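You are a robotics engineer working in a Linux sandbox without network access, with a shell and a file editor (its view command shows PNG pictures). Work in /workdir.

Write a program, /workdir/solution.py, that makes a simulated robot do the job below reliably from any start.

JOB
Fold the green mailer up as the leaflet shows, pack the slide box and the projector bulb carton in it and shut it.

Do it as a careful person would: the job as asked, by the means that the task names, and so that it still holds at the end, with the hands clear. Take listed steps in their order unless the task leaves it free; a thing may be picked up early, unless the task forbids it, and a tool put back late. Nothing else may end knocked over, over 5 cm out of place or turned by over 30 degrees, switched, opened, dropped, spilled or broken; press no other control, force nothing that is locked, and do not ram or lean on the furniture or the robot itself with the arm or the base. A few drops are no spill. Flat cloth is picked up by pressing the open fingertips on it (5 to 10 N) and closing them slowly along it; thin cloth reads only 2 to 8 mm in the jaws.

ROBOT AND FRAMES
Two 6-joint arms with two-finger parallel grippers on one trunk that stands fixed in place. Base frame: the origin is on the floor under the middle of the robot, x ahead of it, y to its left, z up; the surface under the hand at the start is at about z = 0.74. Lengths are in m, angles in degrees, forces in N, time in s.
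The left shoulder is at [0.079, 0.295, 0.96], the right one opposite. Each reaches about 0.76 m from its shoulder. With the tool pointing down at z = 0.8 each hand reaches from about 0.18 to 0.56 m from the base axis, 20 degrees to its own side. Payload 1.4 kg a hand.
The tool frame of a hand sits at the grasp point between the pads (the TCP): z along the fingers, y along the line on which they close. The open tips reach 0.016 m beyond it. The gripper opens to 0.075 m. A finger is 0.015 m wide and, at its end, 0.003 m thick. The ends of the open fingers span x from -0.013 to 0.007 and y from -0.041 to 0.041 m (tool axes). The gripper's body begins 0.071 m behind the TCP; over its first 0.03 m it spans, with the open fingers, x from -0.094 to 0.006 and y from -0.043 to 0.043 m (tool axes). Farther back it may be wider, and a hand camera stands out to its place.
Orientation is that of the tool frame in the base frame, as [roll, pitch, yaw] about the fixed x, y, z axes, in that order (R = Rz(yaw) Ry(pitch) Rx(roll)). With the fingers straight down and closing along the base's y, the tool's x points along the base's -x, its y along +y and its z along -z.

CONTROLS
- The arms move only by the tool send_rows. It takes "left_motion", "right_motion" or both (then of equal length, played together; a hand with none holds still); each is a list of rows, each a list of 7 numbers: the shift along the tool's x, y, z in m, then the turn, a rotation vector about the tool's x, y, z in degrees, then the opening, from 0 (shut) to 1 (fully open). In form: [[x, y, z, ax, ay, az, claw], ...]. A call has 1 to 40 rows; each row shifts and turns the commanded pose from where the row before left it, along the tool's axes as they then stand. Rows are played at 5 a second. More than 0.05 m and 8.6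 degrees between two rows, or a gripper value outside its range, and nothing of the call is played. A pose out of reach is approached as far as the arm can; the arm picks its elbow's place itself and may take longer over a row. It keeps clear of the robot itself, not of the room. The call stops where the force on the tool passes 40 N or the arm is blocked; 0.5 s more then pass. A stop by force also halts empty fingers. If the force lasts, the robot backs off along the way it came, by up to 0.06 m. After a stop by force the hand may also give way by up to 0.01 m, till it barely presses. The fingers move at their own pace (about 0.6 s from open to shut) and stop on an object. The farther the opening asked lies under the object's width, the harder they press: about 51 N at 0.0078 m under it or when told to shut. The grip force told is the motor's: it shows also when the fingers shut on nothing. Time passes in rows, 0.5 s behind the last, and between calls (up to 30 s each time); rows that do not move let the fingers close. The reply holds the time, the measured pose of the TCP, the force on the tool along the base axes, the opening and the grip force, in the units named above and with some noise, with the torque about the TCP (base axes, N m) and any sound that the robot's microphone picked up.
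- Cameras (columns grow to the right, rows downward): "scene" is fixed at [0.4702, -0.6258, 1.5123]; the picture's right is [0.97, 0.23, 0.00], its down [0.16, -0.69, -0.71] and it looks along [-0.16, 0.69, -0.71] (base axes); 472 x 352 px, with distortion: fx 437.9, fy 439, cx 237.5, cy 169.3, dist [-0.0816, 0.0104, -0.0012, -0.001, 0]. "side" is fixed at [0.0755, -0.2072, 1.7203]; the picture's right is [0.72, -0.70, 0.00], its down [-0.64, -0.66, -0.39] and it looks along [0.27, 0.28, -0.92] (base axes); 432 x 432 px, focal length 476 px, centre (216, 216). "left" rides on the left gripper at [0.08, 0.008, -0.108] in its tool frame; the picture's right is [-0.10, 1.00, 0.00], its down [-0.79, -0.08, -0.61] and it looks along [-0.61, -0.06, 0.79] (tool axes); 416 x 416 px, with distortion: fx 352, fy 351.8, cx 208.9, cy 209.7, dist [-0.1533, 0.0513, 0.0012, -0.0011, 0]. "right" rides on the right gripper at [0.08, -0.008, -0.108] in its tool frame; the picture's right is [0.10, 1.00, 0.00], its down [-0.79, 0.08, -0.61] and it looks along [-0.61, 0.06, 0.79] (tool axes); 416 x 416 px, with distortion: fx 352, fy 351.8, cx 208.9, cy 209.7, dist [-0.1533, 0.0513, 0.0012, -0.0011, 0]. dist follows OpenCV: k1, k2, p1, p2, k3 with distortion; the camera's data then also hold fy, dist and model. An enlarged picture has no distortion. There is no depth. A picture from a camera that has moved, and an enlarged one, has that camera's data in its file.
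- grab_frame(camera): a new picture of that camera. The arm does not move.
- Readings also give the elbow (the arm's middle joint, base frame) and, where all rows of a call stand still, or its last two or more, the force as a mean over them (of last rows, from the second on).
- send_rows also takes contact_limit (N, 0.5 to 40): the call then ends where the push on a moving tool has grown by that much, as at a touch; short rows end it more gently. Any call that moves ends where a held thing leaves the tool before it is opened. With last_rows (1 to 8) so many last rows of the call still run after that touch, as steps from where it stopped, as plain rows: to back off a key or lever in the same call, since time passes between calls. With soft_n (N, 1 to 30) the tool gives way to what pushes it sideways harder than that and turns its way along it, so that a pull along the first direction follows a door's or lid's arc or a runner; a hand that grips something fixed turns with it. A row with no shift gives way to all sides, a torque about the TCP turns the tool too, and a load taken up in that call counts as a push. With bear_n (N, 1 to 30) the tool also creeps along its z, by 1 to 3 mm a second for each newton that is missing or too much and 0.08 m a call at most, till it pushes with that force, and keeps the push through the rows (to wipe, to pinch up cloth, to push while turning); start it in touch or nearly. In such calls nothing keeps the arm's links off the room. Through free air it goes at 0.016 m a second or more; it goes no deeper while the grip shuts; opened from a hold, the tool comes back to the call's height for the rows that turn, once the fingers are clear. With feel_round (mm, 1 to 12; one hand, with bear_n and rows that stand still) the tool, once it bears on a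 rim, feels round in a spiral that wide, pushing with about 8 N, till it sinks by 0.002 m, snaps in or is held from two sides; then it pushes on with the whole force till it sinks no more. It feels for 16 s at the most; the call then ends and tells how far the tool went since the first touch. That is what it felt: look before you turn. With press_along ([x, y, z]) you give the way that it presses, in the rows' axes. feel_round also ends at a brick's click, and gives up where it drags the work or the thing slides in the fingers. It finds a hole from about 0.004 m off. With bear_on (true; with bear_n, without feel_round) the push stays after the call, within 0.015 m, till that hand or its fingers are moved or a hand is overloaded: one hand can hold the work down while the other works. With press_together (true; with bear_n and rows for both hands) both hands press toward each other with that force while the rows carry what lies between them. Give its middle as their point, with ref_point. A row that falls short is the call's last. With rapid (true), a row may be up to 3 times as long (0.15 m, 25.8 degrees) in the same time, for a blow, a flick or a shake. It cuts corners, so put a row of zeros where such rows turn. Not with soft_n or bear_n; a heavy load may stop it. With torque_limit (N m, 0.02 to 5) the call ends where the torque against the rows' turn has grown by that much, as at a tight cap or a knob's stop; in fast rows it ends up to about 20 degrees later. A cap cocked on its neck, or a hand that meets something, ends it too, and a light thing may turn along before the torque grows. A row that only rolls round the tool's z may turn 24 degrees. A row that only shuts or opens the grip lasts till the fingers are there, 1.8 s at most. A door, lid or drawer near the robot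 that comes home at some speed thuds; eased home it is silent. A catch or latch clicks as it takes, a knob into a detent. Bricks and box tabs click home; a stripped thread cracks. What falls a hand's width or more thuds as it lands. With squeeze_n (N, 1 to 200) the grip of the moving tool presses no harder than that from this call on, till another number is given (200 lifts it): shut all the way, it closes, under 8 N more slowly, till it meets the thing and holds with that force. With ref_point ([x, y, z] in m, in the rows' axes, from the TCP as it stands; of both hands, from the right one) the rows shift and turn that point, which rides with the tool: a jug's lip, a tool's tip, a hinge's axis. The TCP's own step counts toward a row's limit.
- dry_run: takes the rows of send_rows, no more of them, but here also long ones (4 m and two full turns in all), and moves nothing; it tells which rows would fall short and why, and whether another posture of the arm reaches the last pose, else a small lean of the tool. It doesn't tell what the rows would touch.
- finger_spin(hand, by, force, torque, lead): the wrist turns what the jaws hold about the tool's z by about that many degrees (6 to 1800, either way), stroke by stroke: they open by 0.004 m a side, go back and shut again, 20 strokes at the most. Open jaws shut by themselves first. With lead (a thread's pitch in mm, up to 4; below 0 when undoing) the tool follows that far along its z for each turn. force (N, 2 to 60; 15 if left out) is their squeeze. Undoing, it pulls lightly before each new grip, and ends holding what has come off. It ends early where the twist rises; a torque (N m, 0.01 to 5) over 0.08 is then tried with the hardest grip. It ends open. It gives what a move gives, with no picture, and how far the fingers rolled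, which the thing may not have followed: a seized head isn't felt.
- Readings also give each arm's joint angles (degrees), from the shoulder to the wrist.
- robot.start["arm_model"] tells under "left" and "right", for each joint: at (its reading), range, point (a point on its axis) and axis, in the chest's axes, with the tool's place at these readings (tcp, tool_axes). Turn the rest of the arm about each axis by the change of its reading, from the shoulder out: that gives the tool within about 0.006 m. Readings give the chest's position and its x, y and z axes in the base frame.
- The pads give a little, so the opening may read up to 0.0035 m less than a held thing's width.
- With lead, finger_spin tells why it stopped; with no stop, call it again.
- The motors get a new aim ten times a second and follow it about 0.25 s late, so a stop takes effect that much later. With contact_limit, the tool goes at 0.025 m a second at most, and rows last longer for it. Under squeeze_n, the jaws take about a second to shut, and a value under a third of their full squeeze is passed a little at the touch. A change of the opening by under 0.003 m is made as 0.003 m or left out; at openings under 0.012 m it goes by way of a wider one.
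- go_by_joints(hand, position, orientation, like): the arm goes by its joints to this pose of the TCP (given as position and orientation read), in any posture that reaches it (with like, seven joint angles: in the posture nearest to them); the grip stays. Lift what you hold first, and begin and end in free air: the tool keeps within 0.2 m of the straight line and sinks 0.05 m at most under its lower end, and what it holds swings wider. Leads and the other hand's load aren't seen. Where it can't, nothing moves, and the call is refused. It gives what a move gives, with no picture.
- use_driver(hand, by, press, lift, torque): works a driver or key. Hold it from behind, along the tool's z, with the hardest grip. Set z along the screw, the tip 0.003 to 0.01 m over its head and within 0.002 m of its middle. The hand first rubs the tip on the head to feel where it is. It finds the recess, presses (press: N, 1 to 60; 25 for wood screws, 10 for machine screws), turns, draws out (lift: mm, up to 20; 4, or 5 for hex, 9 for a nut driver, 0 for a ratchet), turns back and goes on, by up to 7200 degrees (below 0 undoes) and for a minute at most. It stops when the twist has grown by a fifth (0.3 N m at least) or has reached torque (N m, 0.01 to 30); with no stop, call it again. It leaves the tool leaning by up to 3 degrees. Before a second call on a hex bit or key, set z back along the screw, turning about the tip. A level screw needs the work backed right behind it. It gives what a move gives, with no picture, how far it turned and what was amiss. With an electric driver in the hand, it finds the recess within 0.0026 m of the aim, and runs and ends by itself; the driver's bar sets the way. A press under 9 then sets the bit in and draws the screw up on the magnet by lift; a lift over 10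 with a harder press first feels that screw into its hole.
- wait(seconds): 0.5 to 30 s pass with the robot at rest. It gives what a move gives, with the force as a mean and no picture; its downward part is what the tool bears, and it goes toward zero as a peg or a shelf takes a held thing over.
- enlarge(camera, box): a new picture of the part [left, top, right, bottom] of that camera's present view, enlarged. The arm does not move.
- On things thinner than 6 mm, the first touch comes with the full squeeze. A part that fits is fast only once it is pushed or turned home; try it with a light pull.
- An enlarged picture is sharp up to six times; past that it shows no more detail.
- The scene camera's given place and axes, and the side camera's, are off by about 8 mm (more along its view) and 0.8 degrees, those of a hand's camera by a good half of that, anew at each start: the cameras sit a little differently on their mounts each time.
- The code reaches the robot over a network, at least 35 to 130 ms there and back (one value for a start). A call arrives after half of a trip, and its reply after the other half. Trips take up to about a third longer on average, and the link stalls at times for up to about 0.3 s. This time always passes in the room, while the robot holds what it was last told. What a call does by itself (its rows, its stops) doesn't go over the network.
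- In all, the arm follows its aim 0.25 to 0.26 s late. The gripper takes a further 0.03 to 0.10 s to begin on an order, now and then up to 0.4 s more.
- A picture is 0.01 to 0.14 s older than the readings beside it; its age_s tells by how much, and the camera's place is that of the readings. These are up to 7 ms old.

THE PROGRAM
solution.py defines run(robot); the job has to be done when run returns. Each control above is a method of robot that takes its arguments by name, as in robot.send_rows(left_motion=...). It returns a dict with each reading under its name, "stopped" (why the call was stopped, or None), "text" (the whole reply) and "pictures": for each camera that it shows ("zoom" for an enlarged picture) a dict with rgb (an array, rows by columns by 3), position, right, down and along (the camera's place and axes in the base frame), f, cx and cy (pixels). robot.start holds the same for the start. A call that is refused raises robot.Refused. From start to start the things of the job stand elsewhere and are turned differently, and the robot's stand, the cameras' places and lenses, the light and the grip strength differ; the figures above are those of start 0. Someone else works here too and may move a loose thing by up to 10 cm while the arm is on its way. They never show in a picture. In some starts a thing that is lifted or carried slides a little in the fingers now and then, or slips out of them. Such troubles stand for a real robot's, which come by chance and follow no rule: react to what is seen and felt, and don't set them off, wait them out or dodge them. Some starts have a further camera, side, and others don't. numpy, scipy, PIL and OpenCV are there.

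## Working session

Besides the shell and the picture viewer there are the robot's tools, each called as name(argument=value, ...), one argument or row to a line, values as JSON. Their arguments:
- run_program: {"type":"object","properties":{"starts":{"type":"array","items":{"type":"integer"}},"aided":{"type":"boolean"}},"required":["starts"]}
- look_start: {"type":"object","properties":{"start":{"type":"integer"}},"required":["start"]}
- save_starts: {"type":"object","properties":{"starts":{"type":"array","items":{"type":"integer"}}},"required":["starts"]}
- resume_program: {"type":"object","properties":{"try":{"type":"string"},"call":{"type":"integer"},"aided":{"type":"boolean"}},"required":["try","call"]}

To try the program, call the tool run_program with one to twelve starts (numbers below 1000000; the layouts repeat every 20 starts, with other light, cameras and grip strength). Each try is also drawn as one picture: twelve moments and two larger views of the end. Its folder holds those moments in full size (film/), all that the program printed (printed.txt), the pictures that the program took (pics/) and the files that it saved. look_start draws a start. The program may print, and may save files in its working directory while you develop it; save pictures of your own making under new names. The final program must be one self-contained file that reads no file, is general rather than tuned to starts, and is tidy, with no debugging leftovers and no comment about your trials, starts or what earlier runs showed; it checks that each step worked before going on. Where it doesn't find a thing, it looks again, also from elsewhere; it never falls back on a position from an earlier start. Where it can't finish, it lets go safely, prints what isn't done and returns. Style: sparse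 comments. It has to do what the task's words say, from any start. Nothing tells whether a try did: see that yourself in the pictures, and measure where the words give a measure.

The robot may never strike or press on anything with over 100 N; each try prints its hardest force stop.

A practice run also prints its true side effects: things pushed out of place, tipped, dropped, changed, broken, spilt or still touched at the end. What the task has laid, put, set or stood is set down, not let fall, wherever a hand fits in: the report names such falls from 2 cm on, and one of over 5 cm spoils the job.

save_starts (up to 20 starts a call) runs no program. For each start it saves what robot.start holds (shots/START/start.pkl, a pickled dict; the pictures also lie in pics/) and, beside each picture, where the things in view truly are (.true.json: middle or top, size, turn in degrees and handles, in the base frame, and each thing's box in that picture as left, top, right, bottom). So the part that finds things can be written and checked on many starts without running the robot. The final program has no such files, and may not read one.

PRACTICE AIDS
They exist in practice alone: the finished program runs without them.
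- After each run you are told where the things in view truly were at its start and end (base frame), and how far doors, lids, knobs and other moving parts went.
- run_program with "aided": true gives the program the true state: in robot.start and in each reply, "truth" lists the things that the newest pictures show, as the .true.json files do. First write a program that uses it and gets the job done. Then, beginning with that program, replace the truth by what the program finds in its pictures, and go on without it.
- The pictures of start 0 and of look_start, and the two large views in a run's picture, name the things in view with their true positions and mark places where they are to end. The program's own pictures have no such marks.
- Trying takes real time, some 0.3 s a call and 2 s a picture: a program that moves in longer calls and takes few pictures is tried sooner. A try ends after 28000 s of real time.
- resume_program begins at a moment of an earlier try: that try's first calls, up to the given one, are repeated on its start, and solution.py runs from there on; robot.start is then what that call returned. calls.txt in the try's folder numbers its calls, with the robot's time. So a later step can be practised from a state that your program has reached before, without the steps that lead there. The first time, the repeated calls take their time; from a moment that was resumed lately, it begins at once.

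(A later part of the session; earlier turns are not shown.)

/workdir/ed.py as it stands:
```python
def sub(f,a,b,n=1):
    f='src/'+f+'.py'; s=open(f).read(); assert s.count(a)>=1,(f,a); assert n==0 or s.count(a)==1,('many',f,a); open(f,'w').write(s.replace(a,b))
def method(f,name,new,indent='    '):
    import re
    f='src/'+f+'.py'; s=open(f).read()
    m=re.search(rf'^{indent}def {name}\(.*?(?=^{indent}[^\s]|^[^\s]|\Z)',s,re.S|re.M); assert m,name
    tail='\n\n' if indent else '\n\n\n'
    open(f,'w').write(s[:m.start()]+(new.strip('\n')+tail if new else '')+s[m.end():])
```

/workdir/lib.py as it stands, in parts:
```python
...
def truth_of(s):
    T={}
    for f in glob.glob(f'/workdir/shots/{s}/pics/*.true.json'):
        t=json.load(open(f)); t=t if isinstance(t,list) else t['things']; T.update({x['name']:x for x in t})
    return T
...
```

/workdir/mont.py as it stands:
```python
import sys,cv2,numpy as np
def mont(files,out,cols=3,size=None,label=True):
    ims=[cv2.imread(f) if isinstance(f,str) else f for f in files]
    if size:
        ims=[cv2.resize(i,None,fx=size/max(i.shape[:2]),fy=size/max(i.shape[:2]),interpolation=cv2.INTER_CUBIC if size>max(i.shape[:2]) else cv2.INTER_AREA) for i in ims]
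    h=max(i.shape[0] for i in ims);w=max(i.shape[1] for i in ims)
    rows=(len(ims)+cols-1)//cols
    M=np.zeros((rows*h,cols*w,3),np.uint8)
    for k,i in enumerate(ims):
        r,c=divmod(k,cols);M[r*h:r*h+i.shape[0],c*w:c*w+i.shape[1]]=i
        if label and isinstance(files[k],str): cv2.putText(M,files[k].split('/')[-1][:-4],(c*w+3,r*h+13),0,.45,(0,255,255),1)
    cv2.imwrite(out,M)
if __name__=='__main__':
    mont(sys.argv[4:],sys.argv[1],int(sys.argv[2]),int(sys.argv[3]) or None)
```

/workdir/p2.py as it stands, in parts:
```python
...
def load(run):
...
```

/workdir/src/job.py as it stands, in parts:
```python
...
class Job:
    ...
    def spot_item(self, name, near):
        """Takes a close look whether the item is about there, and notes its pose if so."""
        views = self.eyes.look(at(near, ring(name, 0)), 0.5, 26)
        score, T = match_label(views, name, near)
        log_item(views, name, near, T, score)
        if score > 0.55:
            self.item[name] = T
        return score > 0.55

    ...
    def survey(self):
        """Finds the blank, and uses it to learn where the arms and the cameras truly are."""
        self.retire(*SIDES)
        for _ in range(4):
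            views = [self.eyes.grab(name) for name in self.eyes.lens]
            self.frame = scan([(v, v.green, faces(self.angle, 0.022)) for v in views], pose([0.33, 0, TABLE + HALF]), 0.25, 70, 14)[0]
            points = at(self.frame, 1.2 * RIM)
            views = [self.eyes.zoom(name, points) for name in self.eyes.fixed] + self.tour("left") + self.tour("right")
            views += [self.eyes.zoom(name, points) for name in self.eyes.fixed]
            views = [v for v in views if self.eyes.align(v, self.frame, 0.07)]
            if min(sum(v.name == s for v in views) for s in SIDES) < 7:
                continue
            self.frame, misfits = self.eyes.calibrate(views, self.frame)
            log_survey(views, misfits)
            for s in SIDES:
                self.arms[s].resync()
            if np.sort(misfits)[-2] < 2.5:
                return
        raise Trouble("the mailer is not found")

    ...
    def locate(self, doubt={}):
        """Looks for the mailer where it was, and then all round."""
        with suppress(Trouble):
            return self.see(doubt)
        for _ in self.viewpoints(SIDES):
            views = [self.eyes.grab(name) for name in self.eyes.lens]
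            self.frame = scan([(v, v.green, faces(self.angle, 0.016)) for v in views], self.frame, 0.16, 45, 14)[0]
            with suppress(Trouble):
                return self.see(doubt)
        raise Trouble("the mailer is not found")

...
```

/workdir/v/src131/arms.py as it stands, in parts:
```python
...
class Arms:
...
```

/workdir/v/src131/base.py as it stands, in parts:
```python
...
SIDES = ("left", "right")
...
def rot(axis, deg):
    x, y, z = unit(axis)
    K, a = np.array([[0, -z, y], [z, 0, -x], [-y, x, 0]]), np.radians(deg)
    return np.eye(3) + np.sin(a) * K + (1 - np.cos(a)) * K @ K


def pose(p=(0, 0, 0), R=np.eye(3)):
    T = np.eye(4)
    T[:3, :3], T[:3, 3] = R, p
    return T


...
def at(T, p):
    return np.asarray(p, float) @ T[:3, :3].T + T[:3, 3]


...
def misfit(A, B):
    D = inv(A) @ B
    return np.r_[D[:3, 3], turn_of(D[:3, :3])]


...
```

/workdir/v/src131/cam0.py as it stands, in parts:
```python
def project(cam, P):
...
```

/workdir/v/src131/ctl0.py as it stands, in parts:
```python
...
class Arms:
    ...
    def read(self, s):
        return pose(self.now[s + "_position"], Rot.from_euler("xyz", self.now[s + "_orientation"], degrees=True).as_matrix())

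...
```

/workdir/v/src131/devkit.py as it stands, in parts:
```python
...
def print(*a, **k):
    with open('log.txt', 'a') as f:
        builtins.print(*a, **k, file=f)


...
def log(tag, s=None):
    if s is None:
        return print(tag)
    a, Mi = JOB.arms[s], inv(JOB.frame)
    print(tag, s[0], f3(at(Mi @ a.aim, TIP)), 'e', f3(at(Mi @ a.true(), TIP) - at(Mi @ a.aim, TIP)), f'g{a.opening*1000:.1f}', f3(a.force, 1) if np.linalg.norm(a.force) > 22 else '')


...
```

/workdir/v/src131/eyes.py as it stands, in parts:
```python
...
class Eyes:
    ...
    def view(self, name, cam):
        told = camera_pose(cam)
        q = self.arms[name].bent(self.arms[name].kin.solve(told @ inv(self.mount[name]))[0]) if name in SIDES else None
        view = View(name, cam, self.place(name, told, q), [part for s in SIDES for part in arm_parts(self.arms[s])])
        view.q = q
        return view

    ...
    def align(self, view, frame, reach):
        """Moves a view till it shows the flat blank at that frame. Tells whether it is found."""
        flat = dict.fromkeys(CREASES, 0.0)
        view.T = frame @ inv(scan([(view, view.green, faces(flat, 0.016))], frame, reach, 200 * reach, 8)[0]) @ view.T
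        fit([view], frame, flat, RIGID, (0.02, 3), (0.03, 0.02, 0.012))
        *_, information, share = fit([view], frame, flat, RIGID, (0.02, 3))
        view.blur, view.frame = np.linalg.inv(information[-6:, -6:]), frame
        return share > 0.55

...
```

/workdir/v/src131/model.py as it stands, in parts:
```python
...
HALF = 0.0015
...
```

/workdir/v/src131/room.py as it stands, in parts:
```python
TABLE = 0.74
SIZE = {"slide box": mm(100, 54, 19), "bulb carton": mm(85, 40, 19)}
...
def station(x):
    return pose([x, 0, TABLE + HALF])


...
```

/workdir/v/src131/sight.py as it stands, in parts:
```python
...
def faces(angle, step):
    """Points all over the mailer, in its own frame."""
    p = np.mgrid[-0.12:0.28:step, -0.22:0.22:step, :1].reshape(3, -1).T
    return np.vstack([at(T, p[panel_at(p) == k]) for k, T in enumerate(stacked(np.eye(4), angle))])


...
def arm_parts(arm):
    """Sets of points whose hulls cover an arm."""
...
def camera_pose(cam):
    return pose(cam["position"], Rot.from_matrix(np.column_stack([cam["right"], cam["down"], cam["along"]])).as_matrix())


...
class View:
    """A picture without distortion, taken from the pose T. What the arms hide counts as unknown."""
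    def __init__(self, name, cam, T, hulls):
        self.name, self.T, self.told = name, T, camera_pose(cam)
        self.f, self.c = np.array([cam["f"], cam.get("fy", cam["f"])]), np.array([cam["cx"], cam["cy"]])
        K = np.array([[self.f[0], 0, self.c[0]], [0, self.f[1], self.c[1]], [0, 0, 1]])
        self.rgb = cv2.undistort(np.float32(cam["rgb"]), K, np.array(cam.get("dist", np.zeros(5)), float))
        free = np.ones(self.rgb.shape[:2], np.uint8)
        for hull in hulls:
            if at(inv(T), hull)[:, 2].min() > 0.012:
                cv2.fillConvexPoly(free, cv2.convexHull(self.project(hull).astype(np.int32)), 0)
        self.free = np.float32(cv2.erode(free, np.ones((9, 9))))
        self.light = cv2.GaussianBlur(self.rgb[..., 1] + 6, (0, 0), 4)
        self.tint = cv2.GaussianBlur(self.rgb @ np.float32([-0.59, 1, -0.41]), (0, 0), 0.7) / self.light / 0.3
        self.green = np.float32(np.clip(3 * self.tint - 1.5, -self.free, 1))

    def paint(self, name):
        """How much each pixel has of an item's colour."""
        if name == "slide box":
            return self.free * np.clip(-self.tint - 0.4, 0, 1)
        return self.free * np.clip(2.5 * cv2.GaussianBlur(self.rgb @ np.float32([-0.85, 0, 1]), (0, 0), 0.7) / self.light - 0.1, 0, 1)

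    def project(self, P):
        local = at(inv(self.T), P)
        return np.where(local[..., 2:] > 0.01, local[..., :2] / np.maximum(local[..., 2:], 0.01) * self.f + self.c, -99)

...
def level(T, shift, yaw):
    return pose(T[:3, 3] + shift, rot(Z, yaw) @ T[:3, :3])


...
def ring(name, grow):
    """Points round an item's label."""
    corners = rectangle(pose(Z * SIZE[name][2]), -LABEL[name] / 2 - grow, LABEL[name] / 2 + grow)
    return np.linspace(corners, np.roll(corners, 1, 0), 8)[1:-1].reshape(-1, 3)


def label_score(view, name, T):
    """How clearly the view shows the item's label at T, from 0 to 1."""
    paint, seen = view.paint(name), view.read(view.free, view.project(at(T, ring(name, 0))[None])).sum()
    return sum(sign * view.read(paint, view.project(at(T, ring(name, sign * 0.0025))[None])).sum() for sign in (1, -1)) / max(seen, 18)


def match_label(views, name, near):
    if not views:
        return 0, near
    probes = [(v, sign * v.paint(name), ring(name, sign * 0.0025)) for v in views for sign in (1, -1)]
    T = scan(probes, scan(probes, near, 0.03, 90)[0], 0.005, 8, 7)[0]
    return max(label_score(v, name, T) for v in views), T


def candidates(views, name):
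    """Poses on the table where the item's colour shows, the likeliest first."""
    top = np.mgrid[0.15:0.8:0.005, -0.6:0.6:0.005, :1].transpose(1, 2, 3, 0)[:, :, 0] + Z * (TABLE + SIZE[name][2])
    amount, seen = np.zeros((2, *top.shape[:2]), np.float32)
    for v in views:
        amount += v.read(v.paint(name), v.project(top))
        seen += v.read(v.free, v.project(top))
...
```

View /workdir/runs/132_start28/film.png

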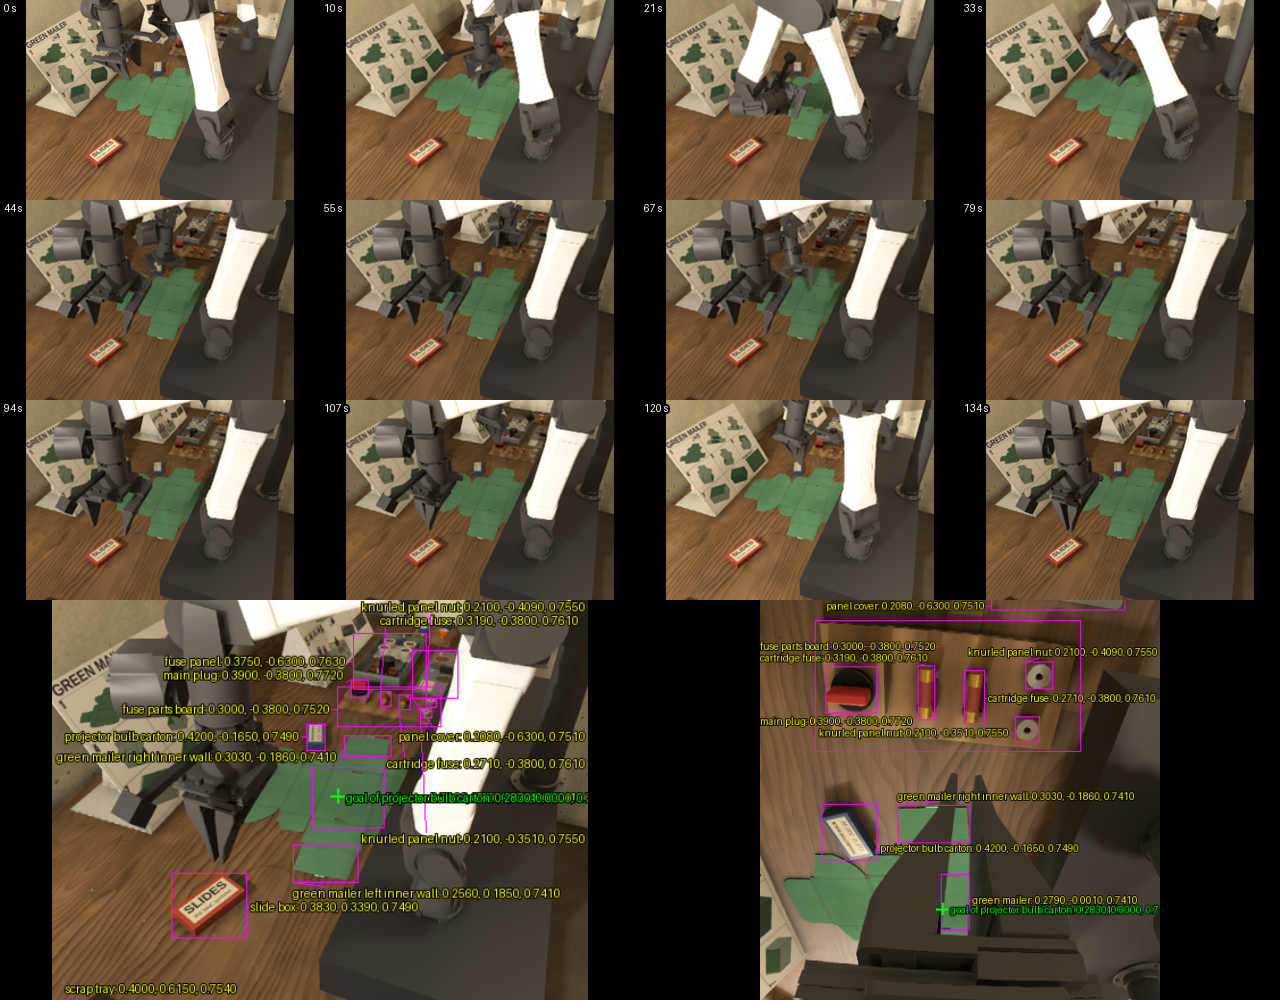

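```bash
cd /workdir && cat lib.py | head -30; cat > i1.py <<'E'
import sys, pickle, glob
from lib import *
rows=[]
for f in sys.argv[1:]:
    args,name,near,T,truth,gauge=pickle.load(open(f,'rb'))
    t=next((t for n,t in truth.items() if n.endswith(name) and 'goal' not in n),None)
    G=gauge@pose([*t["centre"][:2], t["centre"][2] - .0095], rot(Z, t["yaw"]))
    for a in args:
        v=View(*a)
        uv=v.project(at(G,ring(name,0.02)))
        lo,hi=np.clip(uv.min(0),0,None).astype(int),uv.max(0).astype(int)
        c=v.rgb[lo[1]:hi[1],lo[0]:hi[0]]
        if c.size==0: continue
        p=v.paint(name)[lo[1]:hi[1],lo[0]:hi[0]]
        o=v.read(v.rgb[...,0],v.project(at(G,ring(name,0.0025))[None])),
        col=lambda g:[round(float(np.median(v.read(v.rgb[...,k],v.project(at(G,ring(name,g))[None]))))) for k in range(3)]
        print(f[-16:],v.name,'score',round(label_score(v,name,G),2),'label',col(-0.0025),'rim',col(0.0025),'table',col(0.02))
        rows.append(np.vstack([cv2.resize(c,(200,200)),cv2.resize(np.dstack([p*255]*3),(200,200))]))
cv2.imwrite('v/a.png',np.hstack(rows[:8])[:,:,::-1].clip(0,255).astype(np.uint8))
E
python3 i1.py runs/132_start28/item_{074,106,120,138}_bu.pkl
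```

```text
import sys,pickle,glob,json,os,time
for f in ('base','model','arms','tools','room','sight','eyes'): exec(open(f'/workdir/src/{f}.py').read())
from mont import mont
np.set_printoptions(precision=2,suppress=True,linewidth=200)
def overlay(v,frame,angle,reach=.003):
    im=np.clip(v.rgb*(0.55+.45*v.free[...,None]),0,255).astype(np.uint8)[:,:,::-1].copy(); im=cv2.resize(im,None,fx=2,fy=2)
    poses=stacked(frame,angle)
    for T,(n,p) in zip(poses,PANELS.items()):
        o=np.pad(p[3],((0,0),(0,1))); o[:,2]=HALF*np.sign((v.T[:3,3]-T[:3,3])@T[:3,2])
        for a,b in zip(o,np.roll(o,-1,0)):
            uv=v.project(at(T,np.linspace(a,b,max(2,int(np.linalg.norm(b-a)/.004)))))
            for q in uv: cv2.circle(im,tuple(np.clip(2*q+.5,-50,2000).round().astype(int).tolist()),1,(0,0,255),-1)
    return im
def truth_of(s):
    T={}
    for f in glob.glob(f'/workdir/shots/{s}/pics/*.true.json'):
        t=json.load(open(f)); t=t if isinstance(t,list) else t['things']; T.update({x['name']:x for x in t})
    return T
def frame_of(T):
    m=T['green mailer']; return pose([*m['centre'][:2],.7415],rot(Z,(m['yaw']+180)%180-90))
FLAT=dict.fromkeys(CREASES,0.)
def err(D): return np.r_[D[:3,3]*1000,turn_of(D[:3,:3])]
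/item_074_bu.pkl scene score 0.22 label [182, 168, 144] rim [84, 90, 95] table [93, 69, 42]
/item_074_bu.pkl right score 0.0 label [60, 54, 40] rim [61, 55, 42] table [62, 55, 43]
/item_074_bu.pkl side score 0.26 label [161, 146, 123] rim [93, 88, 91] table [103, 75, 44]
/item_106_bu.pkl right score 0.01 label [192, 182, 160] rim [148, 128, 107] table [99, 109, 82]
/item_106_bu.pkl side score 0.27 label [171, 149, 123] rim [93, 89, 93] table [104, 74, 44]
/item_120_bu.pkl scene score 0.39 label [187, 174, 149] rim [84, 84, 92] table [92, 68, 43]
/item_120_bu.pkl right score 0.71 label [201, 186, 149] rim [70, 77, 92] table [92, 66, 40]
/item_120_bu.pkl side score 0.26 label [162, 144, 122] rim [94, 88, 90] table [101, 71, 41]
/item_138_bu.pkl scene score 0.39 label [184, 171, 144] rim [86, 89, 84] table [92, 71, 45]
/item_138_bu.pkl right score 0.02 label [178, 165, 147] rim [126, 119, 103] table [90, 99, 73]
/item_138_bu.pkl left score 0.3 label [0, 0, 0] rim [0, 0, 0] table [0, 0, 0]
/item_138_bu.pkl side score 0.25 label [163, 148, 123] rim [94, 87, 90] table [104, 75, 45]
```

View /workdir/v/a.png

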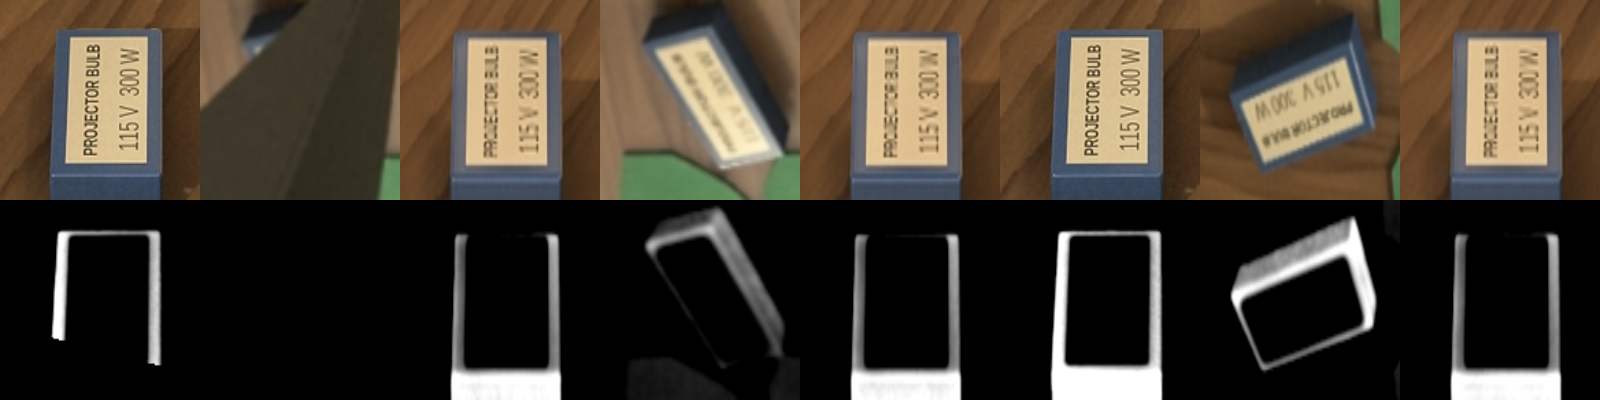

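save_starts(
  starts=[20,21,22,23,24,25,26,27,28,29,30,31,32,33,34,35,36,37,38,39],
)

```text
shots/20: start.pkl, pics/000_scene.true.json, pics/000_right.true.json, pics/000_left.true.json, pics/000_side.true.json
shots/21: start.pkl, pics/000_scene.true.json, pics/000_right.true.json, pics/000_left.true.json, pics/000_side.true.json
shots/22: start.pkl, pics/000_scene.true.json, pics/000_right.true.json, pics/000_left.true.json, pics/000_side.true.json
shots/23: start.pkl, pics/000_scene.true.json, pics/000_right.true.json, pics/000_left.true.json, pics/000_side.true.json
shots/24: start.pkl, pics/000_scene.true.json, pics/000_right.true.json, pics/000_left.true.json, pics/000_side.true.json
shots/25: start.pkl, pics/000_scene.true.json, pics/000_right.true.json, pics/000_left.true.json, pics/000_side.true.json
shots/26: start.pkl, pics/000_scene.true.json, pics/000_right.true.json, pics/000_left.true.json, pics/000_side.true.json
shots/27: start.pkl, pics/000_scene.true.json, pics/000_right.true.json, pics/000_left.true.json, pics/000_side.true.json
shots/28: start.pkl, pics/000_scene.true.json, pics/000_right.true.json, pics/000_left.true.json, pics/000_side.true.json
shots/29: start.pkl, pics/000_scene.true.json, pics/000_right.true.json, pics/000_left.true.json, pics/000_side.true.json
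shots/30: start.pkl, pics/000_scene.true.json, pics/000_right.true.json, pics/000_left.true.json, pics/000_side.true.json
shots/31: start.pkl, pics/000_scene.true.json, pics/000_right.true.json, pics/000_left.true.json, pics/000_side.true.json
shots/32: start.pkl, pics/000_scene.true.json, pics/000_right.true.json, pics/000_left.true.json, pics/000_side.true.json
shots/33: start.pkl, pics/000_scene.true.json, pics/000_right.true.json, pics/000_left.true.json, pics/000_side.true.json
shots/34: start.pkl, pics/000_scene.true.json, pics/000_right.true.json, pics/000_left.true.json, pics/000_side.true.json
shots/35: start.pkl, pics/000_scene.true.json, pics/000_right.true.json, pics/000_left.true.json, pics/000_side.true.json
shots/36: start.pkl, pics/000_scene.true.json, pics/000_right.true.json, pics/000_left.true.json, pics/000_side.true.json
shots/37: start.pkl, pics/000_scene.true.json, pics/000_right.true.json, pics/000_left.true.json, pics/000_side.true.json
shots/38: start.pkl, pics/000_scene.true.json, pics/000_right.true.json, pics/000_left.true.json, pics/000_side.true.json
shots/39: start.pkl, pics/000_scene.true.json, pics/000_right.true.json, pics/000_left.true.json, pics/000_side.true.json
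```

save_starts(
  starts=[40,41,42,43,44,45,46,47,48,49,50,51,52,53,54,55,56,57,58,59],
)

```text
shots/40: start.pkl, pics/000_scene.true.json, pics/000_right.true.json, pics/000_left.true.json, pics/000_side.true.json
shots/41: start.pkl, pics/000_scene.true.json, pics/000_right.true.json, pics/000_left.true.json, pics/000_side.true.json
shots/42: start.pkl, pics/000_scene.true.json, pics/000_right.true.json, pics/000_left.true.json, pics/000_side.true.json
shots/43: start.pkl, pics/000_scene.true.json, pics/000_right.true.json, pics/000_left.true.json, pics/000_side.true.json
shots/44: start.pkl, pics/000_scene.true.json, pics/000_right.true.json, pics/000_left.true.json, pics/000_side.true.json
shots/45: start.pkl, pics/000_scene.true.json, pics/000_right.true.json, pics/000_left.true.json, pics/000_side.true.json
shots/46: start.pkl, pics/000_scene.true.json, pics/000_right.true.json, pics/000_left.true.json, pics/000_side.true.json
shots/47: start.pkl, pics/000_scene.true.json, pics/000_right.true.json, pics/000_left.true.json, pics/000_side.true.json
shots/48: start.pkl, pics/000_scene.true.json, pics/000_right.true.json, pics/000_left.true.json, pics/000_side.true.json
shots/49: start.pkl, pics/000_scene.true.json, pics/000_right.true.json, pics/000_left.true.json, pics/000_side.true.json
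shots/50: start.pkl, pics/000_scene.true.json, pics/000_right.true.json, pics/000_left.true.json, pics/000_side.true.json
shots/51: start.pkl, pics/000_scene.true.json, pics/000_right.true.json, pics/000_left.true.json, pics/000_side.true.json
shots/52: start.pkl, pics/000_scene.true.json, pics/000_right.true.json, pics/000_left.true.json, pics/000_side.true.json
shots/53: start.pkl, pics/000_scene.true.json, pics/000_right.true.json, pics/000_left.true.json, pics/000_side.true.json
shots/54: start.pkl, pics/000_scene.true.json, pics/000_right.true.json, pics/000_left.true.json, pics/000_side.true.json
shots/55: start.pkl, pics/000_scene.true.json, pics/000_right.true.json, pics/000_left.true.json, pics/000_side.true.json
shots/56: start.pkl, pics/000_scene.true.json, pics/000_right.true.json, pics/000_left.true.json, pics/000_side.true.json
shots/57: start.pkl, pics/000_scene.true.json, pics/000_right.true.json, pics/000_left.true.json, pics/000_side.true.json
shots/58: start.pkl, pics/000_scene.true.json, pics/000_right.true.json, pics/000_left.true.json, pics/000_side.true.json
shots/59: start.pkl, pics/000_scene.true.json, pics/000_right.true.json, pics/000_left.true.json, pics/000_side.true.json
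```

```bash
cd /workdir && cat > i2.py <<'E'
from lib import *
starts=sorted(int(d) for d in os.listdir('shots'))
ims=[]
for s in starts:
    st=pickle.load(open(f'shots/{s}/start.pkl','rb'))
    T=truth_of(s)
    out=f'{s:3d} '
    for n,cam in st['pictures'].items():
        rgb=cam['rgb'].astype(float)
        if n=='scene': ims.append(cv2.resize(cam['rgb'],(150,112)))
        v=View(n,cam,camera_pose(cam),[])
        m=cv2.erode((v.tint>0.55).astype(np.uint8),np.ones((5,5)))>0
        med=np.median(v.rgb.reshape(-1,3),0)
        if m.sum()>200:
            g=np.median(v.rgb[m],0)
            out+=f'{n[:2]} G{g[1]:3.0f} {g[0]/g[1]:.2f} {g[2]/g[1]:.2f} t{np.median(v.tint[m]):.2f}| '
        else: out+=f'{n[:2]} -                 | '
    print(out)
while len(ims)%10: ims.append(ims[0]*0)
cv2.imwrite('v/a.png',np.vstack([np.hstack(ims[i:i+10]) for i in range(0,len(ims),10)])[:,:,::-1])
E
python3 i2.py | cut -c1-110 | awk 'NR%2==1 || $1==28'
```

```text
  0 sc G142 0.70 0.67 t0.99| ri -                 | le G154 0.70 0.67 t0.99| si G128 0.69 0.66 t1.03| 
  2 sc G134 0.72 0.68 t0.96| ri -                 | le G165 0.67 0.72 t1.04| si G126 0.71 0.67 t0.98| 
  4 sc G141 0.70 0.69 t0.98| ri -                 | le -                 | si G126 0.69 0.70 t0.99| 
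  6 sc G139 0.69 0.67 t1.00| ri G137 0.70 0.68 t0.99| le G170 0.69 0.68 t1.00| si G140 0.70 0.69 t0.97| 
  8 sc G134 0.71 0.67 t0.97| ri -                 | le G147 0.68 0.69 t1.02| si G125 0.69 0.69 t0.99| 
 10 sc G144 0.71 0.68 t0.98| ri -                 | le -                 | si G147 0.73 0.67 t0.96| 
 12 sc G148 0.69 0.70 t0.98| ri G142 0.72 0.68 t0.96| le -                 | si G146 0.73 0.66 t0.94| 
 14 sc G126 0.67 0.70 t1.02| ri G132 0.68 0.69 t1.00| le G134 0.68 0.69 t1.00| si G141 0.67 0.71 t1.00| 
 16 sc G134 0.73 0.65 t0.96| ri G148 0.72 0.65 t1.00| le -                 | si G168 0.71 0.68 t0.99| 
 18 sc G124 0.71 0.65 t0.99| ri G110 0.73 0.64 t1.00| le -                 | si G109 0.75 0.63 t0.97| 
 20 sc G125 0.69 0.68 t1.01| ri G130 0.71 0.66 t0.98| le G161 0.71 0.68 t0.97| si G131 0.71 0.67 t0.97| 
 22 sc G135 0.70 0.66 t1.02| ri -                 | le G138 0.68 0.68 t1.07| si G144 0.69 0.66 t1.02| 
 24 sc G143 0.71 0.66 t1.00| ri G166 0.72 0.65 t1.02| le -                 | si G146 0.71 0.66 t0.99| 
 26 sc G165 0.71 0.72 t0.92| ri G144 0.69 0.71 t0.98| le G182 0.71 0.73 t0.91| si G153 0.72 0.69 t0.95| 
 28 sc G132 0.70 0.66 t1.00| ri G142 0.69 0.66 t1.04| le G129 0.70 0.66 t1.00| si G123 0.73 0.66 t0.97| 
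 30 sc G145 0.70 0.67 t0.99| ri -                 | le G140 0.71 0.70 t0.99| si G164 0.71 0.68 t0.98| 
 32 sc G157 0.71 0.67 t0.98| ri -                 | le G143 0.72 0.66 t0.97| si G140 0.70 0.67 t1.01| 
 34 sc G138 0.73 0.66 t0.97| ri -                 | le -                 | si G137 0.71 0.67 t0.99| 
 36 sc G126 0.69 0.66 t1.02| ri G145 0.70 0.65 t1.02| le -                 | si G141 0.71 0.66 t1.00| 
 38 sc G107 0.72 0.64 t1.01| ri -                 | le -                 | si G122 0.73 0.64 t1.01| 
 40 sc G129 0.68 0.70 t1.00| ri G152 0.71 0.67 t0.98| le G120 0.70 0.68 t0.98| si G134 0.69 0.69 t1.00| 
 42 sc G125 0.69 0.67 t1.01| ri -                 | le G143 0.69 0.67 t1.02| si G142 0.72 0.67 t0.96| 
 44 sc G142 0.72 0.67 t0.97| ri -                 | le -                 | si G139 0.68 0.66 t1.04| 
 46 sc G134 0.71 0.68 t0.98| ri G135 0.71 0.68 t0.97| le G157 0.70 0.69 t0.97| si G132 0.70 0.65 t1.01| 
 48 sc G142 0.69 0.68 t1.02| ri G123 0.67 0.70 t1.02| le G139 0.66 0.70 t1.03| si G124 0.66 0.69 t1.04| 
 50 sc G145 0.69 0.70 t0.99| ri -                 | le G117 0.73 0.67 t0.97| si G137 0.74 0.66 t0.94| 
 52 sc G156 0.67 0.70 t1.01| ri -                 | le -                 | si G174 0.69 0.71 t0.98| 
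 54 sc G118 0.68 0.70 t1.00| ri G133 0.70 0.69 t0.96| le G158 0.73 0.71 t0.91| si G147 0.66 0.71 t1.03| 
 56 sc G142 0.70 0.67 t1.00| ri G157 0.69 0.68 t1.01| le -                 | si G137 0.70 0.68 t0.99| 
 58 sc G105 0.71 0.66 t0.99| ri G152 0.70 0.67 t1.02| le -                 | si G139 0.69 0.67 t1.02| 
100 sc G132 0.68 0.69 t1.03| ri G140 0.68 0.68 t1.02| le G144 0.68 0.68 t1.02| si G138 0.64 0.72 t1.06| 
102 sc G130 0.66 0.67 t1.07| ri -                 | le G138 0.69 0.70 t0.99| si G130 0.65 0.70 t1.05| 
104 sc G147 0.71 0.67 t0.99| ri G143 0.72 0.67 t0.97| le G148 0.72 0.69 t0.97| si G189 0.70 0.68 t1.00| 
106 sc G157 0.70 0.68 t0.98| ri G135 0.71 0.65 t1.00| le G161 0.67 0.70 t1.02| si G134 0.69 0.68 t1.02| 
108 sc G133 0.68 0.68 t1.02| ri G 93 0.72 0.66 t1.00| le G138 0.70 0.68 t1.00| si G123 0.68 0.68 t1.01| 
110 sc G140 0.67 0.67 t1.05| ri G160 0.68 0.66 t1.06| le -                 | si G139 0.71 0.65 t1.00| 
112 sc G153 0.67 0.71 t1.00| ri -                 | le G158 0.69 0.72 t0.96| si G135 0.69 0.70 t0.99| 
114 sc G132 0.71 0.67 t0.98| ri G144 0.67 0.69 t1.03| le G141 0.70 0.69 t0.99| si G132 0.68 0.70 t1.00| 
116 sc G129 0.80 0.62 t0.88| ri G140 0.73 0.66 t0.95| le -                 | si G143 0.66 0.70 t1.03| 
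118 sc G 98 0.72 0.66 t0.97| ri -                 | le -                 | si G104 0.72 0.64 t0.98| 
```

View /workdir/v/a.png

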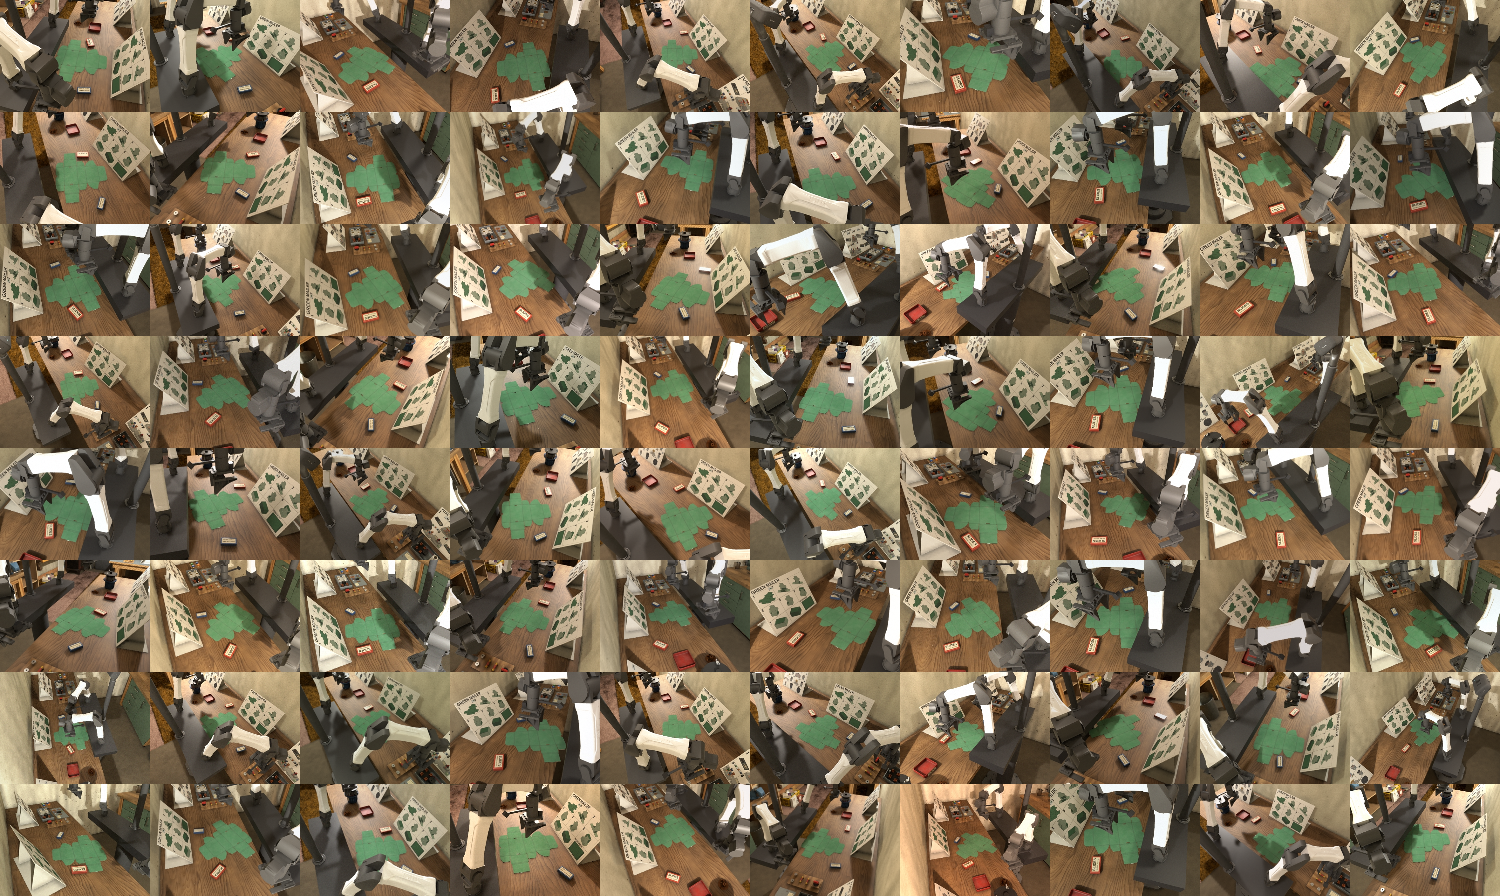

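```bash
cd /workdir && cp -r src v/src132 && python3 - <<'E'
from ed import *
method('sight','scan','''
def scan(evidence, points, T, reach, turn, count=10):
    """The pose near T, on the table, where the points that ride on it gather most evidence."""
    shifts = np.mgrid[-1:1:(2 * count + 1) * 1j, -1:1:(2 * count + 1) * 1j, :1].reshape(3, -1).T * reach
    yaws = np.linspace(-turn, turn, 2 * count + 1)
    scores = np.array([evidence(at(level(T, 0, yaw), points) + shifts[:, None]) for yaw in yaws])
    yaw, shift = np.unravel_index((scores - 1e-3 * np.abs(yaws)[:, None] - np.linalg.norm(shifts, axis=1)).argmax(), scores.shape)
    return level(T, shifts[shift], yaws[yaw])


def greenness(views):
    return lambda P: sum(v.read(v.green, v.project(P)).sum(1) for v in views)
''','')
method('sight','label_score','','')
method('sight','match_label','''
def match_label(views, name, near):
    """The pose where the item's label shows best, and how clearly it shows in the best view, from 0 to 1."""
    if not views:
        return 0, near
    points = np.vstack([ring(name, -0.0025), ring(name, 0.0025)])

    def evidence(P):
        return sum(v.label(name, P, 0.5).sum(1) for v in views)

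    T = scan(evidence, points, scan(evidence, points, near, 0.03, 90), 0.005, 8, 7)
    P = at(T, points)[None]
    return max(v.label(name, P, 1).sum() / max(v.read(v.free, v.project(P)).sum() / 2, 18) for v in views), T
''','')
sub('sight','''    def project(self, P):''','''    def label(self, name, P, gain):
        """For each pair of points, one in each half of P: is the first on a bright label, and the second on the item's rim?"""
        uv = self.project(P)
        red, green, blue = (np.subtract(*np.split(self.read(channel, uv), 2, 1)) for channel in self.logs)
        hue = (green - red) / 0.45 if name == "slide box" else (red - blue) / 0.2
        return np.clip(gain * np.minimum(green / 0.35, hue), 0, 1) * np.minimum(*np.split(self.read(self.free, uv), 2, 1))

    def project(self, P):''')
sub('sight','''        self.light = cv2''','''        self.logs = cv2.split(np.log(cv2.GaussianBlur(self.rgb + 6, (0, 0), 0.7)))
        self.light = cv2''')
sub('eyes','scan([(view, view.green, faces(flat, 0.016))], frame, reach, 200 * reach, 8)[0]','scan(greenness([view]), faces(flat, 0.016), frame, reach, 200 * reach, 8)')
sub('job','scan([(v, v.green, faces(self.angle, 0.022)) for v in views], pose([0.33, 0, TABLE + HALF]), 0.25, 70, 14)[0]','scan(greenness(views), faces(self.angle, 0.022), station(0.33), 0.25, 70, 14)')
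sub('job','scan([(v, v.green, faces(self.angle, 0.016)) for v in views], self.frame, 0.16, 45, 14)[0]','scan(greenness(views), faces(self.angle, 0.016), self.frame, 0.16, 45, 14)')
E
ls runs/*/item_*.pkl | wc -l
cat > i3.py <<'E'
from lib import *
import random
random.seed(1); rng=np.random.default_rng(0)
files=sorted(glob.glob('runs/1[23]*/item_*.pkl'))
# one per (start, name, coarse call)
seen={}; 
for f in files:
    s=f.split('start')[1].split('/')[0]; k=(s,f[-6:-4],int(f[-10:-7])//40); seen[k]=f
files=list(seen.values()); part=int(sys.argv[1]); files=files[part::2]
res=[]
for f in files:
    args,name,near,T0,truth,gauge=pickle.load(open(f,'rb'))
    t=next((t for n,t in truth.items() if n.endswith(name) and 'goal' not in n),None)
    if t is None or not args: continue
    G=gauge@pose([*t["centre"][:2], t["centre"][2] - .0095], rot(Z, t["yaw"]))
    views=[View(*a) for a in args]
    onspot=np.linalg.norm(near[:2,3]-G[:2,3])<.03
    sc,T=match_label(views,name,level(near,np.r_[rng.uniform(-.008,.008,2),0],rng.uniform(-90,90)))
    e=misfit(G,T); e=np.r_[e[:3]*1000,(e[5]+90)%180-90]
    e0=misfit(G,T0); e0=np.r_[e0[:3]*1000,(e0[5]+90)%180-90]
    res.append((f,name,onspot,sc,e,e0))
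pickle.dump(res,open(f'v/i3_{part}.pkl','wb'))
E
cat > i4.py <<'E'
from lib import *
res=pickle.load(open('v/i3_0.pkl','rb'))+pickle.load(open('v/i3_1.pkl','rb'))
for name in SIZE:
    R=[r for r in res if r[1]==name]
    good=[r for r in R if np.abs(r[4][:2]).max()<6 and abs(r[4][3])<6]
    print(name,len(R),len(good),'score pct',np.percentile([r[3] for r in good],[0,2,10,50]),'err rms',np.sqrt(np.mean([r[4]**2 for r in good],0)),'old',np.sqrt(np.mean([r[5]**2 for r in good if np.abs(r[5]).max()<8],0)))
    for r in R:
        if not any(r is g for g in good) or r[3]<.7: print('  ',r[0][5:],r[2],round(r[3],2),r[4].round(),r[5].round())
E
time (python3 i3.py 0 & python3 i3.py 1; wait); python3 i4.py
```

```text
654
slide box 98 98 score pct [0.83 0.89 0.94 1.  ] err rms [1.73 1.33 0.5  0.7 ] old [1.7  1.31 0.5  0.79]
bulb carton 108 102 score pct [0.86 0.91 0.97 1.  ] err rms [1.61 1.24 0.5  0.97] old [1.62 1.32 0.5  0.77]
   124_start19/item_554_bu.pkl True 0.86 [-9.  8. 22. -0.] [-8.  8. 22. -1.]
   126_start16/item_438_bu.pkl False 0.51 [  75. -281.   22.   49.] [  81. -262.   22.   48.]
   132_start28/item_111_bu.pkl False 0.34 [-25. -24.   1.  88.] [-73. -60.   1. -89.]
   132_start20/item_113_bu.pkl False 0.68 [-11. -40.  -0.  -1.] [-28. -41.  -0. -28.]
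   132_start28/item_074_bu.pkl False 0.26 [-17. -25.   1.  82.] [-27. -24.   1.  88.]
   132_start28/item_145_bu.pkl False 0.36 [-34.  -2.   1.   3.] [-51.  55.   1. -81.]
real	0m11.226s
user	0m20.458s
sys	0m0.347s
```

```bash
cd /workdir && cat > i5.py <<'E'
from lib import *
starts=sorted(int(d) for d in os.listdir('shots'))[int(sys.argv[1])::2]
res=[]
for s in starts:
    st=pickle.load(open(f'shots/{s}/start.pkl','rb'))
    T=truth_of(s)
    arms=Arms(type('R',(),{'start':st}))
    hulls=[p for k in SIDES for p in arm_parts(arms[k])]
    for n,cam in st['pictures'].items():
        if n in SIDES: continue
        v=View(n,cam,camera_pose(cam),hulls)
        for name in SIZE:
            t=next((t for k,t in T.items() if k.endswith(name) and 'goal' not in k),None)
            if t is None: continue
            G=pose([*t["centre"][:2], .74], rot(Z, t["yaw"]))
            vis=v.read(v.free,v.project(at(G,ring(name,0))[None])).mean()
            C=candidates([v],name)
            out=[(round(match_label([v],name,c)[0],2),round(1000*np.linalg.norm(c[:2,3]-G[:2,3]))) for c in C]
            res.append((s,n,name,vis,match_label([v],name,G)[0],out))
pickle.dump(res,open(f'v/i5_{sys.argv[1]}.pkl','wb'))
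E
cat > i6.py <<'E'
from lib import *
res=pickle.load(open('v/i5_0.pkl','rb'))+pickle.load(open('v/i5_1.pkl','rb'))
for name in SIZE:
    R=[r for r in res if r[2]==name]
    V=[r for r in R if r[3]>.9]
    print(name,len(R),len(V),'true score pct',np.percentile([r[4] for r in V],[0,2,10,50]),'false max',sorted([(c[0],r[0],r[1],c[1]) for r in R for c in r[5] if c[1]>45])[-6:])
    for r in V:
        if not r[5] or r[5][0][1]>32 or r[5][0][0]<.6: print('  ',r[:2],round(r[4],2),r[5][:3])
E
time (python3 i5.py 0 & python3 i5.py 1; wait); python3 i6.py; python3 i1.py runs/132_start20/item_113_bu.pkl runs/124_start19/item_554_bu.pkl 2>&1 | tail -1
```

```text
slide box 160 123 true score pct [0.06 0.12 0.36 0.83] false max [(np.float32(0.52), 110, 'side', 305), (np.float32(0.53), 47, 'side', 245), (np.float32(0.6), 48, 'side', 273), (np.float32(0.62), 2, 'side', 307), (np.float32(0.63), 15, 'scene', 218), (np.float32(0.73), 22, 'side', 268)]
   (0, 'scene') 0.5 [(np.float32(0.49), 7), (np.float32(0.49), 226)]
   (4, 'scene') 0.28 [(np.float32(0.33), 280), (np.float32(0.28), 13)]
   (8, 'scene') 0.43 [(np.float32(0.32), 225), (np.float32(0.43), 47), (np.float32(0.21), 693)]
   (10, 'scene') 0.44 [(np.float32(0.49), 303), (np.float32(0.44), 23), (np.float32(0.49), 332)]
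   (16, 'scene') 0.39 [(np.float32(0.39), 20), (np.float32(0.11), 480)]
   (22, 'side') 0.52 [(np.float32(0.52), 12), (np.float32(0.73), 268), (np.float32(0.13), 327)]
   (24, 'scene') 0.09 [(np.float32(0.32), 309), (np.float32(0.19), 385), (np.float32(0.07), 380)]
   (28, 'side') 0.54 [(np.float32(0.55), 24), (np.float32(0.25), 278), (np.float32(0.18), 756)]
   (30, 'scene') 0.37 [(np.float32(0.47), 318), (np.float32(0.37), 23)]
   (32, 'scene') 0.57 [(np.float32(0.57), 10), (np.float32(0.41), 300)]
   (34, 'side') 0.48 [(np.float32(0.48), 7), (np.float32(0.32), 207), (np.float32(0.2), 798)]
   (42, 'scene') 0.36 [(np.float32(0.36), 31), (np.float32(0.14), 860), (np.float32(0.09), 410)]
   (44, 'scene') 0.55 [(np.float32(0.55), 6), (np.float32(0.51), 308), (np.float32(0.07), 392)]
   (50, 'scene') 0.35 [(np.float32(0.35), 13), (np.float32(0.32), 309), (np.float32(0.11), 641)]
   (58, 'side') 0.55 [(np.float32(0.55), 12), (np.float32(0.42), 205), (np.float32(0.08), 273)]
   (102, 'scene') 0.24 [(np.float32(0.34), 337), (np.float32(0.2), 882)]
   (104, 'scene') 0.38 [(np.float32(0.46), 257), (np.float32(0.38), 25)]
   (112, 'scene') 0.36 [(np.float32(0.45), 296), (np.float32(0.46), 333), (np.float32(0.36), 2)]
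   (118, 'scene') 0.34 [(np.float32(0.49), 177), (np.float32(0.34), 18), (np.float32(0.07), 274)]
   (5, 'scene') 0.45 [(np.float32(0.5), 264), (np.float32(0.45), 39), (np.float32(0.23), 922)]
   (7, 'scene') 0.43 [(np.float32(0.44), 33), (np.float32(0.48), 276), (np.float32(0.1), 855)]
   (11, 'scene') 0.18 [(np.float32(0.37), 50), (np.float32(0.29), 351), (np.float32(0.12), 704)]
   (15, 'scene') 0.4 [(np.float32(0.63), 218), (np.float32(0.41), 38), (np.float32(0.08), 414)]
   (15, 'side') 0.45 [(np.float32(0.45), 5), (np.float32(0.43), 258), (np.float32(0.22), 882)]
   (23, 'side') 0.56 [(np.float32(0.56), 13), (np.float32(0.4), 240), (np.float32(0.12), 278)]
   (27, 'scene') 0.06 [(np.float32(0.32), 285), (np.float32(0.07), 417)]
   (35, 'scene') 0.09 [(np.float32(0.34), 242)]
   (39, 'scene') 0.3 [(np.float32(0.31), 9), (np.float32(0.34), 268)]
   (43, 'scene') 0.38 [(np.float32(0.38), 15), (np.float32(0.25), 209)]
   (45, 'scene') 0.33 [(np.float32(0.37), 226), (np.float32(0.19), 941)]
   (53, 'scene') 0.39 [(np.float32(0.38), 265), (np.float32(0.39), 37), (np.float32(0.18), 736)]
   (101, 'scene') 0.41 [(np.float32(0.42), 271), (np.float32(0.41), 3), (np.float32(0.09), 406)]
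   (105, 'scene') 0.44 [(np.float32(0.44), 13), (np.float32(0.52), 195), (np.float32(0.52), 249)]
   (107, 'scene') 0.16 [(np.float32(0.37), 301)]
   (109, 'scene') 0.51 [(np.float32(0.51), 22), (np.float32(0.25), 272), (np.float32(0.16), 840)]
   (111, 'side') 0.59 [(np.float32(0.59), 15), (np.float32(0.44), 299), (np.float32(0.26), 697)]
   (115, 'scene') 0.29 [(np.float32(0.27), 303), (np.float32(0.29), 14), (np.float32(0.19), 696)]
   (119, 'scene') 0.42 [(np.float32(0.42), 13), (np.float32(0.4), 231)]
bulb carton 160 105 true score pct [0.14 0.28 0.49 0.76] false max [(np.float32(0.48), 45, 'side', 429), (np.float32(0.5), 49, 'side', 353), (np.float32(0.5), 59, 'scene', 49), (np.float32(0.51), 116, 'scene', 62), (np.float32(0.55), 31, 'scene', 51), (np.float32(0.6), 17, 'scene', 51)]
   (4, 'side') 0.77 []
   (8, 'side') 0.95 []
   (16, 'scene') 0.71 []
   (18, 'scene') 0.59 [(np.float32(0.59), 32)]
   (20, 'side') 1.0 []
   (24, 'side') 0.77 [(np.float32(0.77), 34)]
   (28, 'scene') 0.49 [(np.float32(0.49), 4), (np.float32(0.25), 395)]
   (28, 'side') 0.26 [(np.float32(0.26), 53)]
   (30, 'side') 0.49 [(np.float32(0.49), 12)]
   (32, 'side') 0.76 []
   (34, 'scene') 0.54 [(np.float32(0.53), 15)]
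   (34, 'side') 0.29 []
   (38, 'scene') 0.4 [(np.float32(0.33), 986), (np.float32(0.4), 14)]
   (42, 'side') 0.62 []
   (46, 'scene') 0.57 [(np.float32(0.57), 28)]
   (50, 'side') 0.44 []
   (54, 'scene') 0.57 [(np.float32(0.57), 33), (np.float32(0.22), 441)]
   (58, 'scene') 0.28 [(np.float32(0.28), 14)]
   (108, 'side') 0.88 [(np.float32(0.15), 264)]
   (112, 'side') 0.54 [(np.float32(0.52), 7)]
   (116, 'scene') 0.53 [(np.float32(0.51), 62)]
   (7, 'side') 0.38 []
   (9, 'scene') 0.56 [(np.float32(0.56), 24)]
   (13, 'scene') 0.54 [(np.float32(0.54), 1)]
   (15, 'side') 0.5 []
   (19, 'scene') 0.4 [(np.float32(0.4), 40), (np.float32(0.08), 451), (np.float32(0.08), 459)]
   (25, 'side') 0.49 []
   (29, 'side') 0.58 [(np.float32(0.28), 307)]
   (31, 'scene') 0.14 [(np.float32(0.55), 51)]
   (39, 'scene') 0.83 []
   (43, 'side') 0.52 [(np.float32(0.14), 406)]
   (45, 'scene') 0.46 [(np.float32(0.46), 33)]
   (47, 'scene') 0.49 [(np.float32(0.5), 12)]
   (49, 'side') 0.83 [(np.float32(0.5), 353), (np.float32(0.84), 1)]
   (51, 'scene') 0.48 [(np.float32(0.48), 21)]
   (59, 'scene') 0.5 [(np.float32(0.5), 49), (np.float32(0.26), 388), (np.float32(0.14), 499)]
   (111, 'scene') 0.49 [(np.float32(0.49), 3)]
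   (115, 'scene') 0.62 []
NameError: name 'label_score' is not defined
real	0m41.200s
user	1m18.995s
sys	0m0.317s
```

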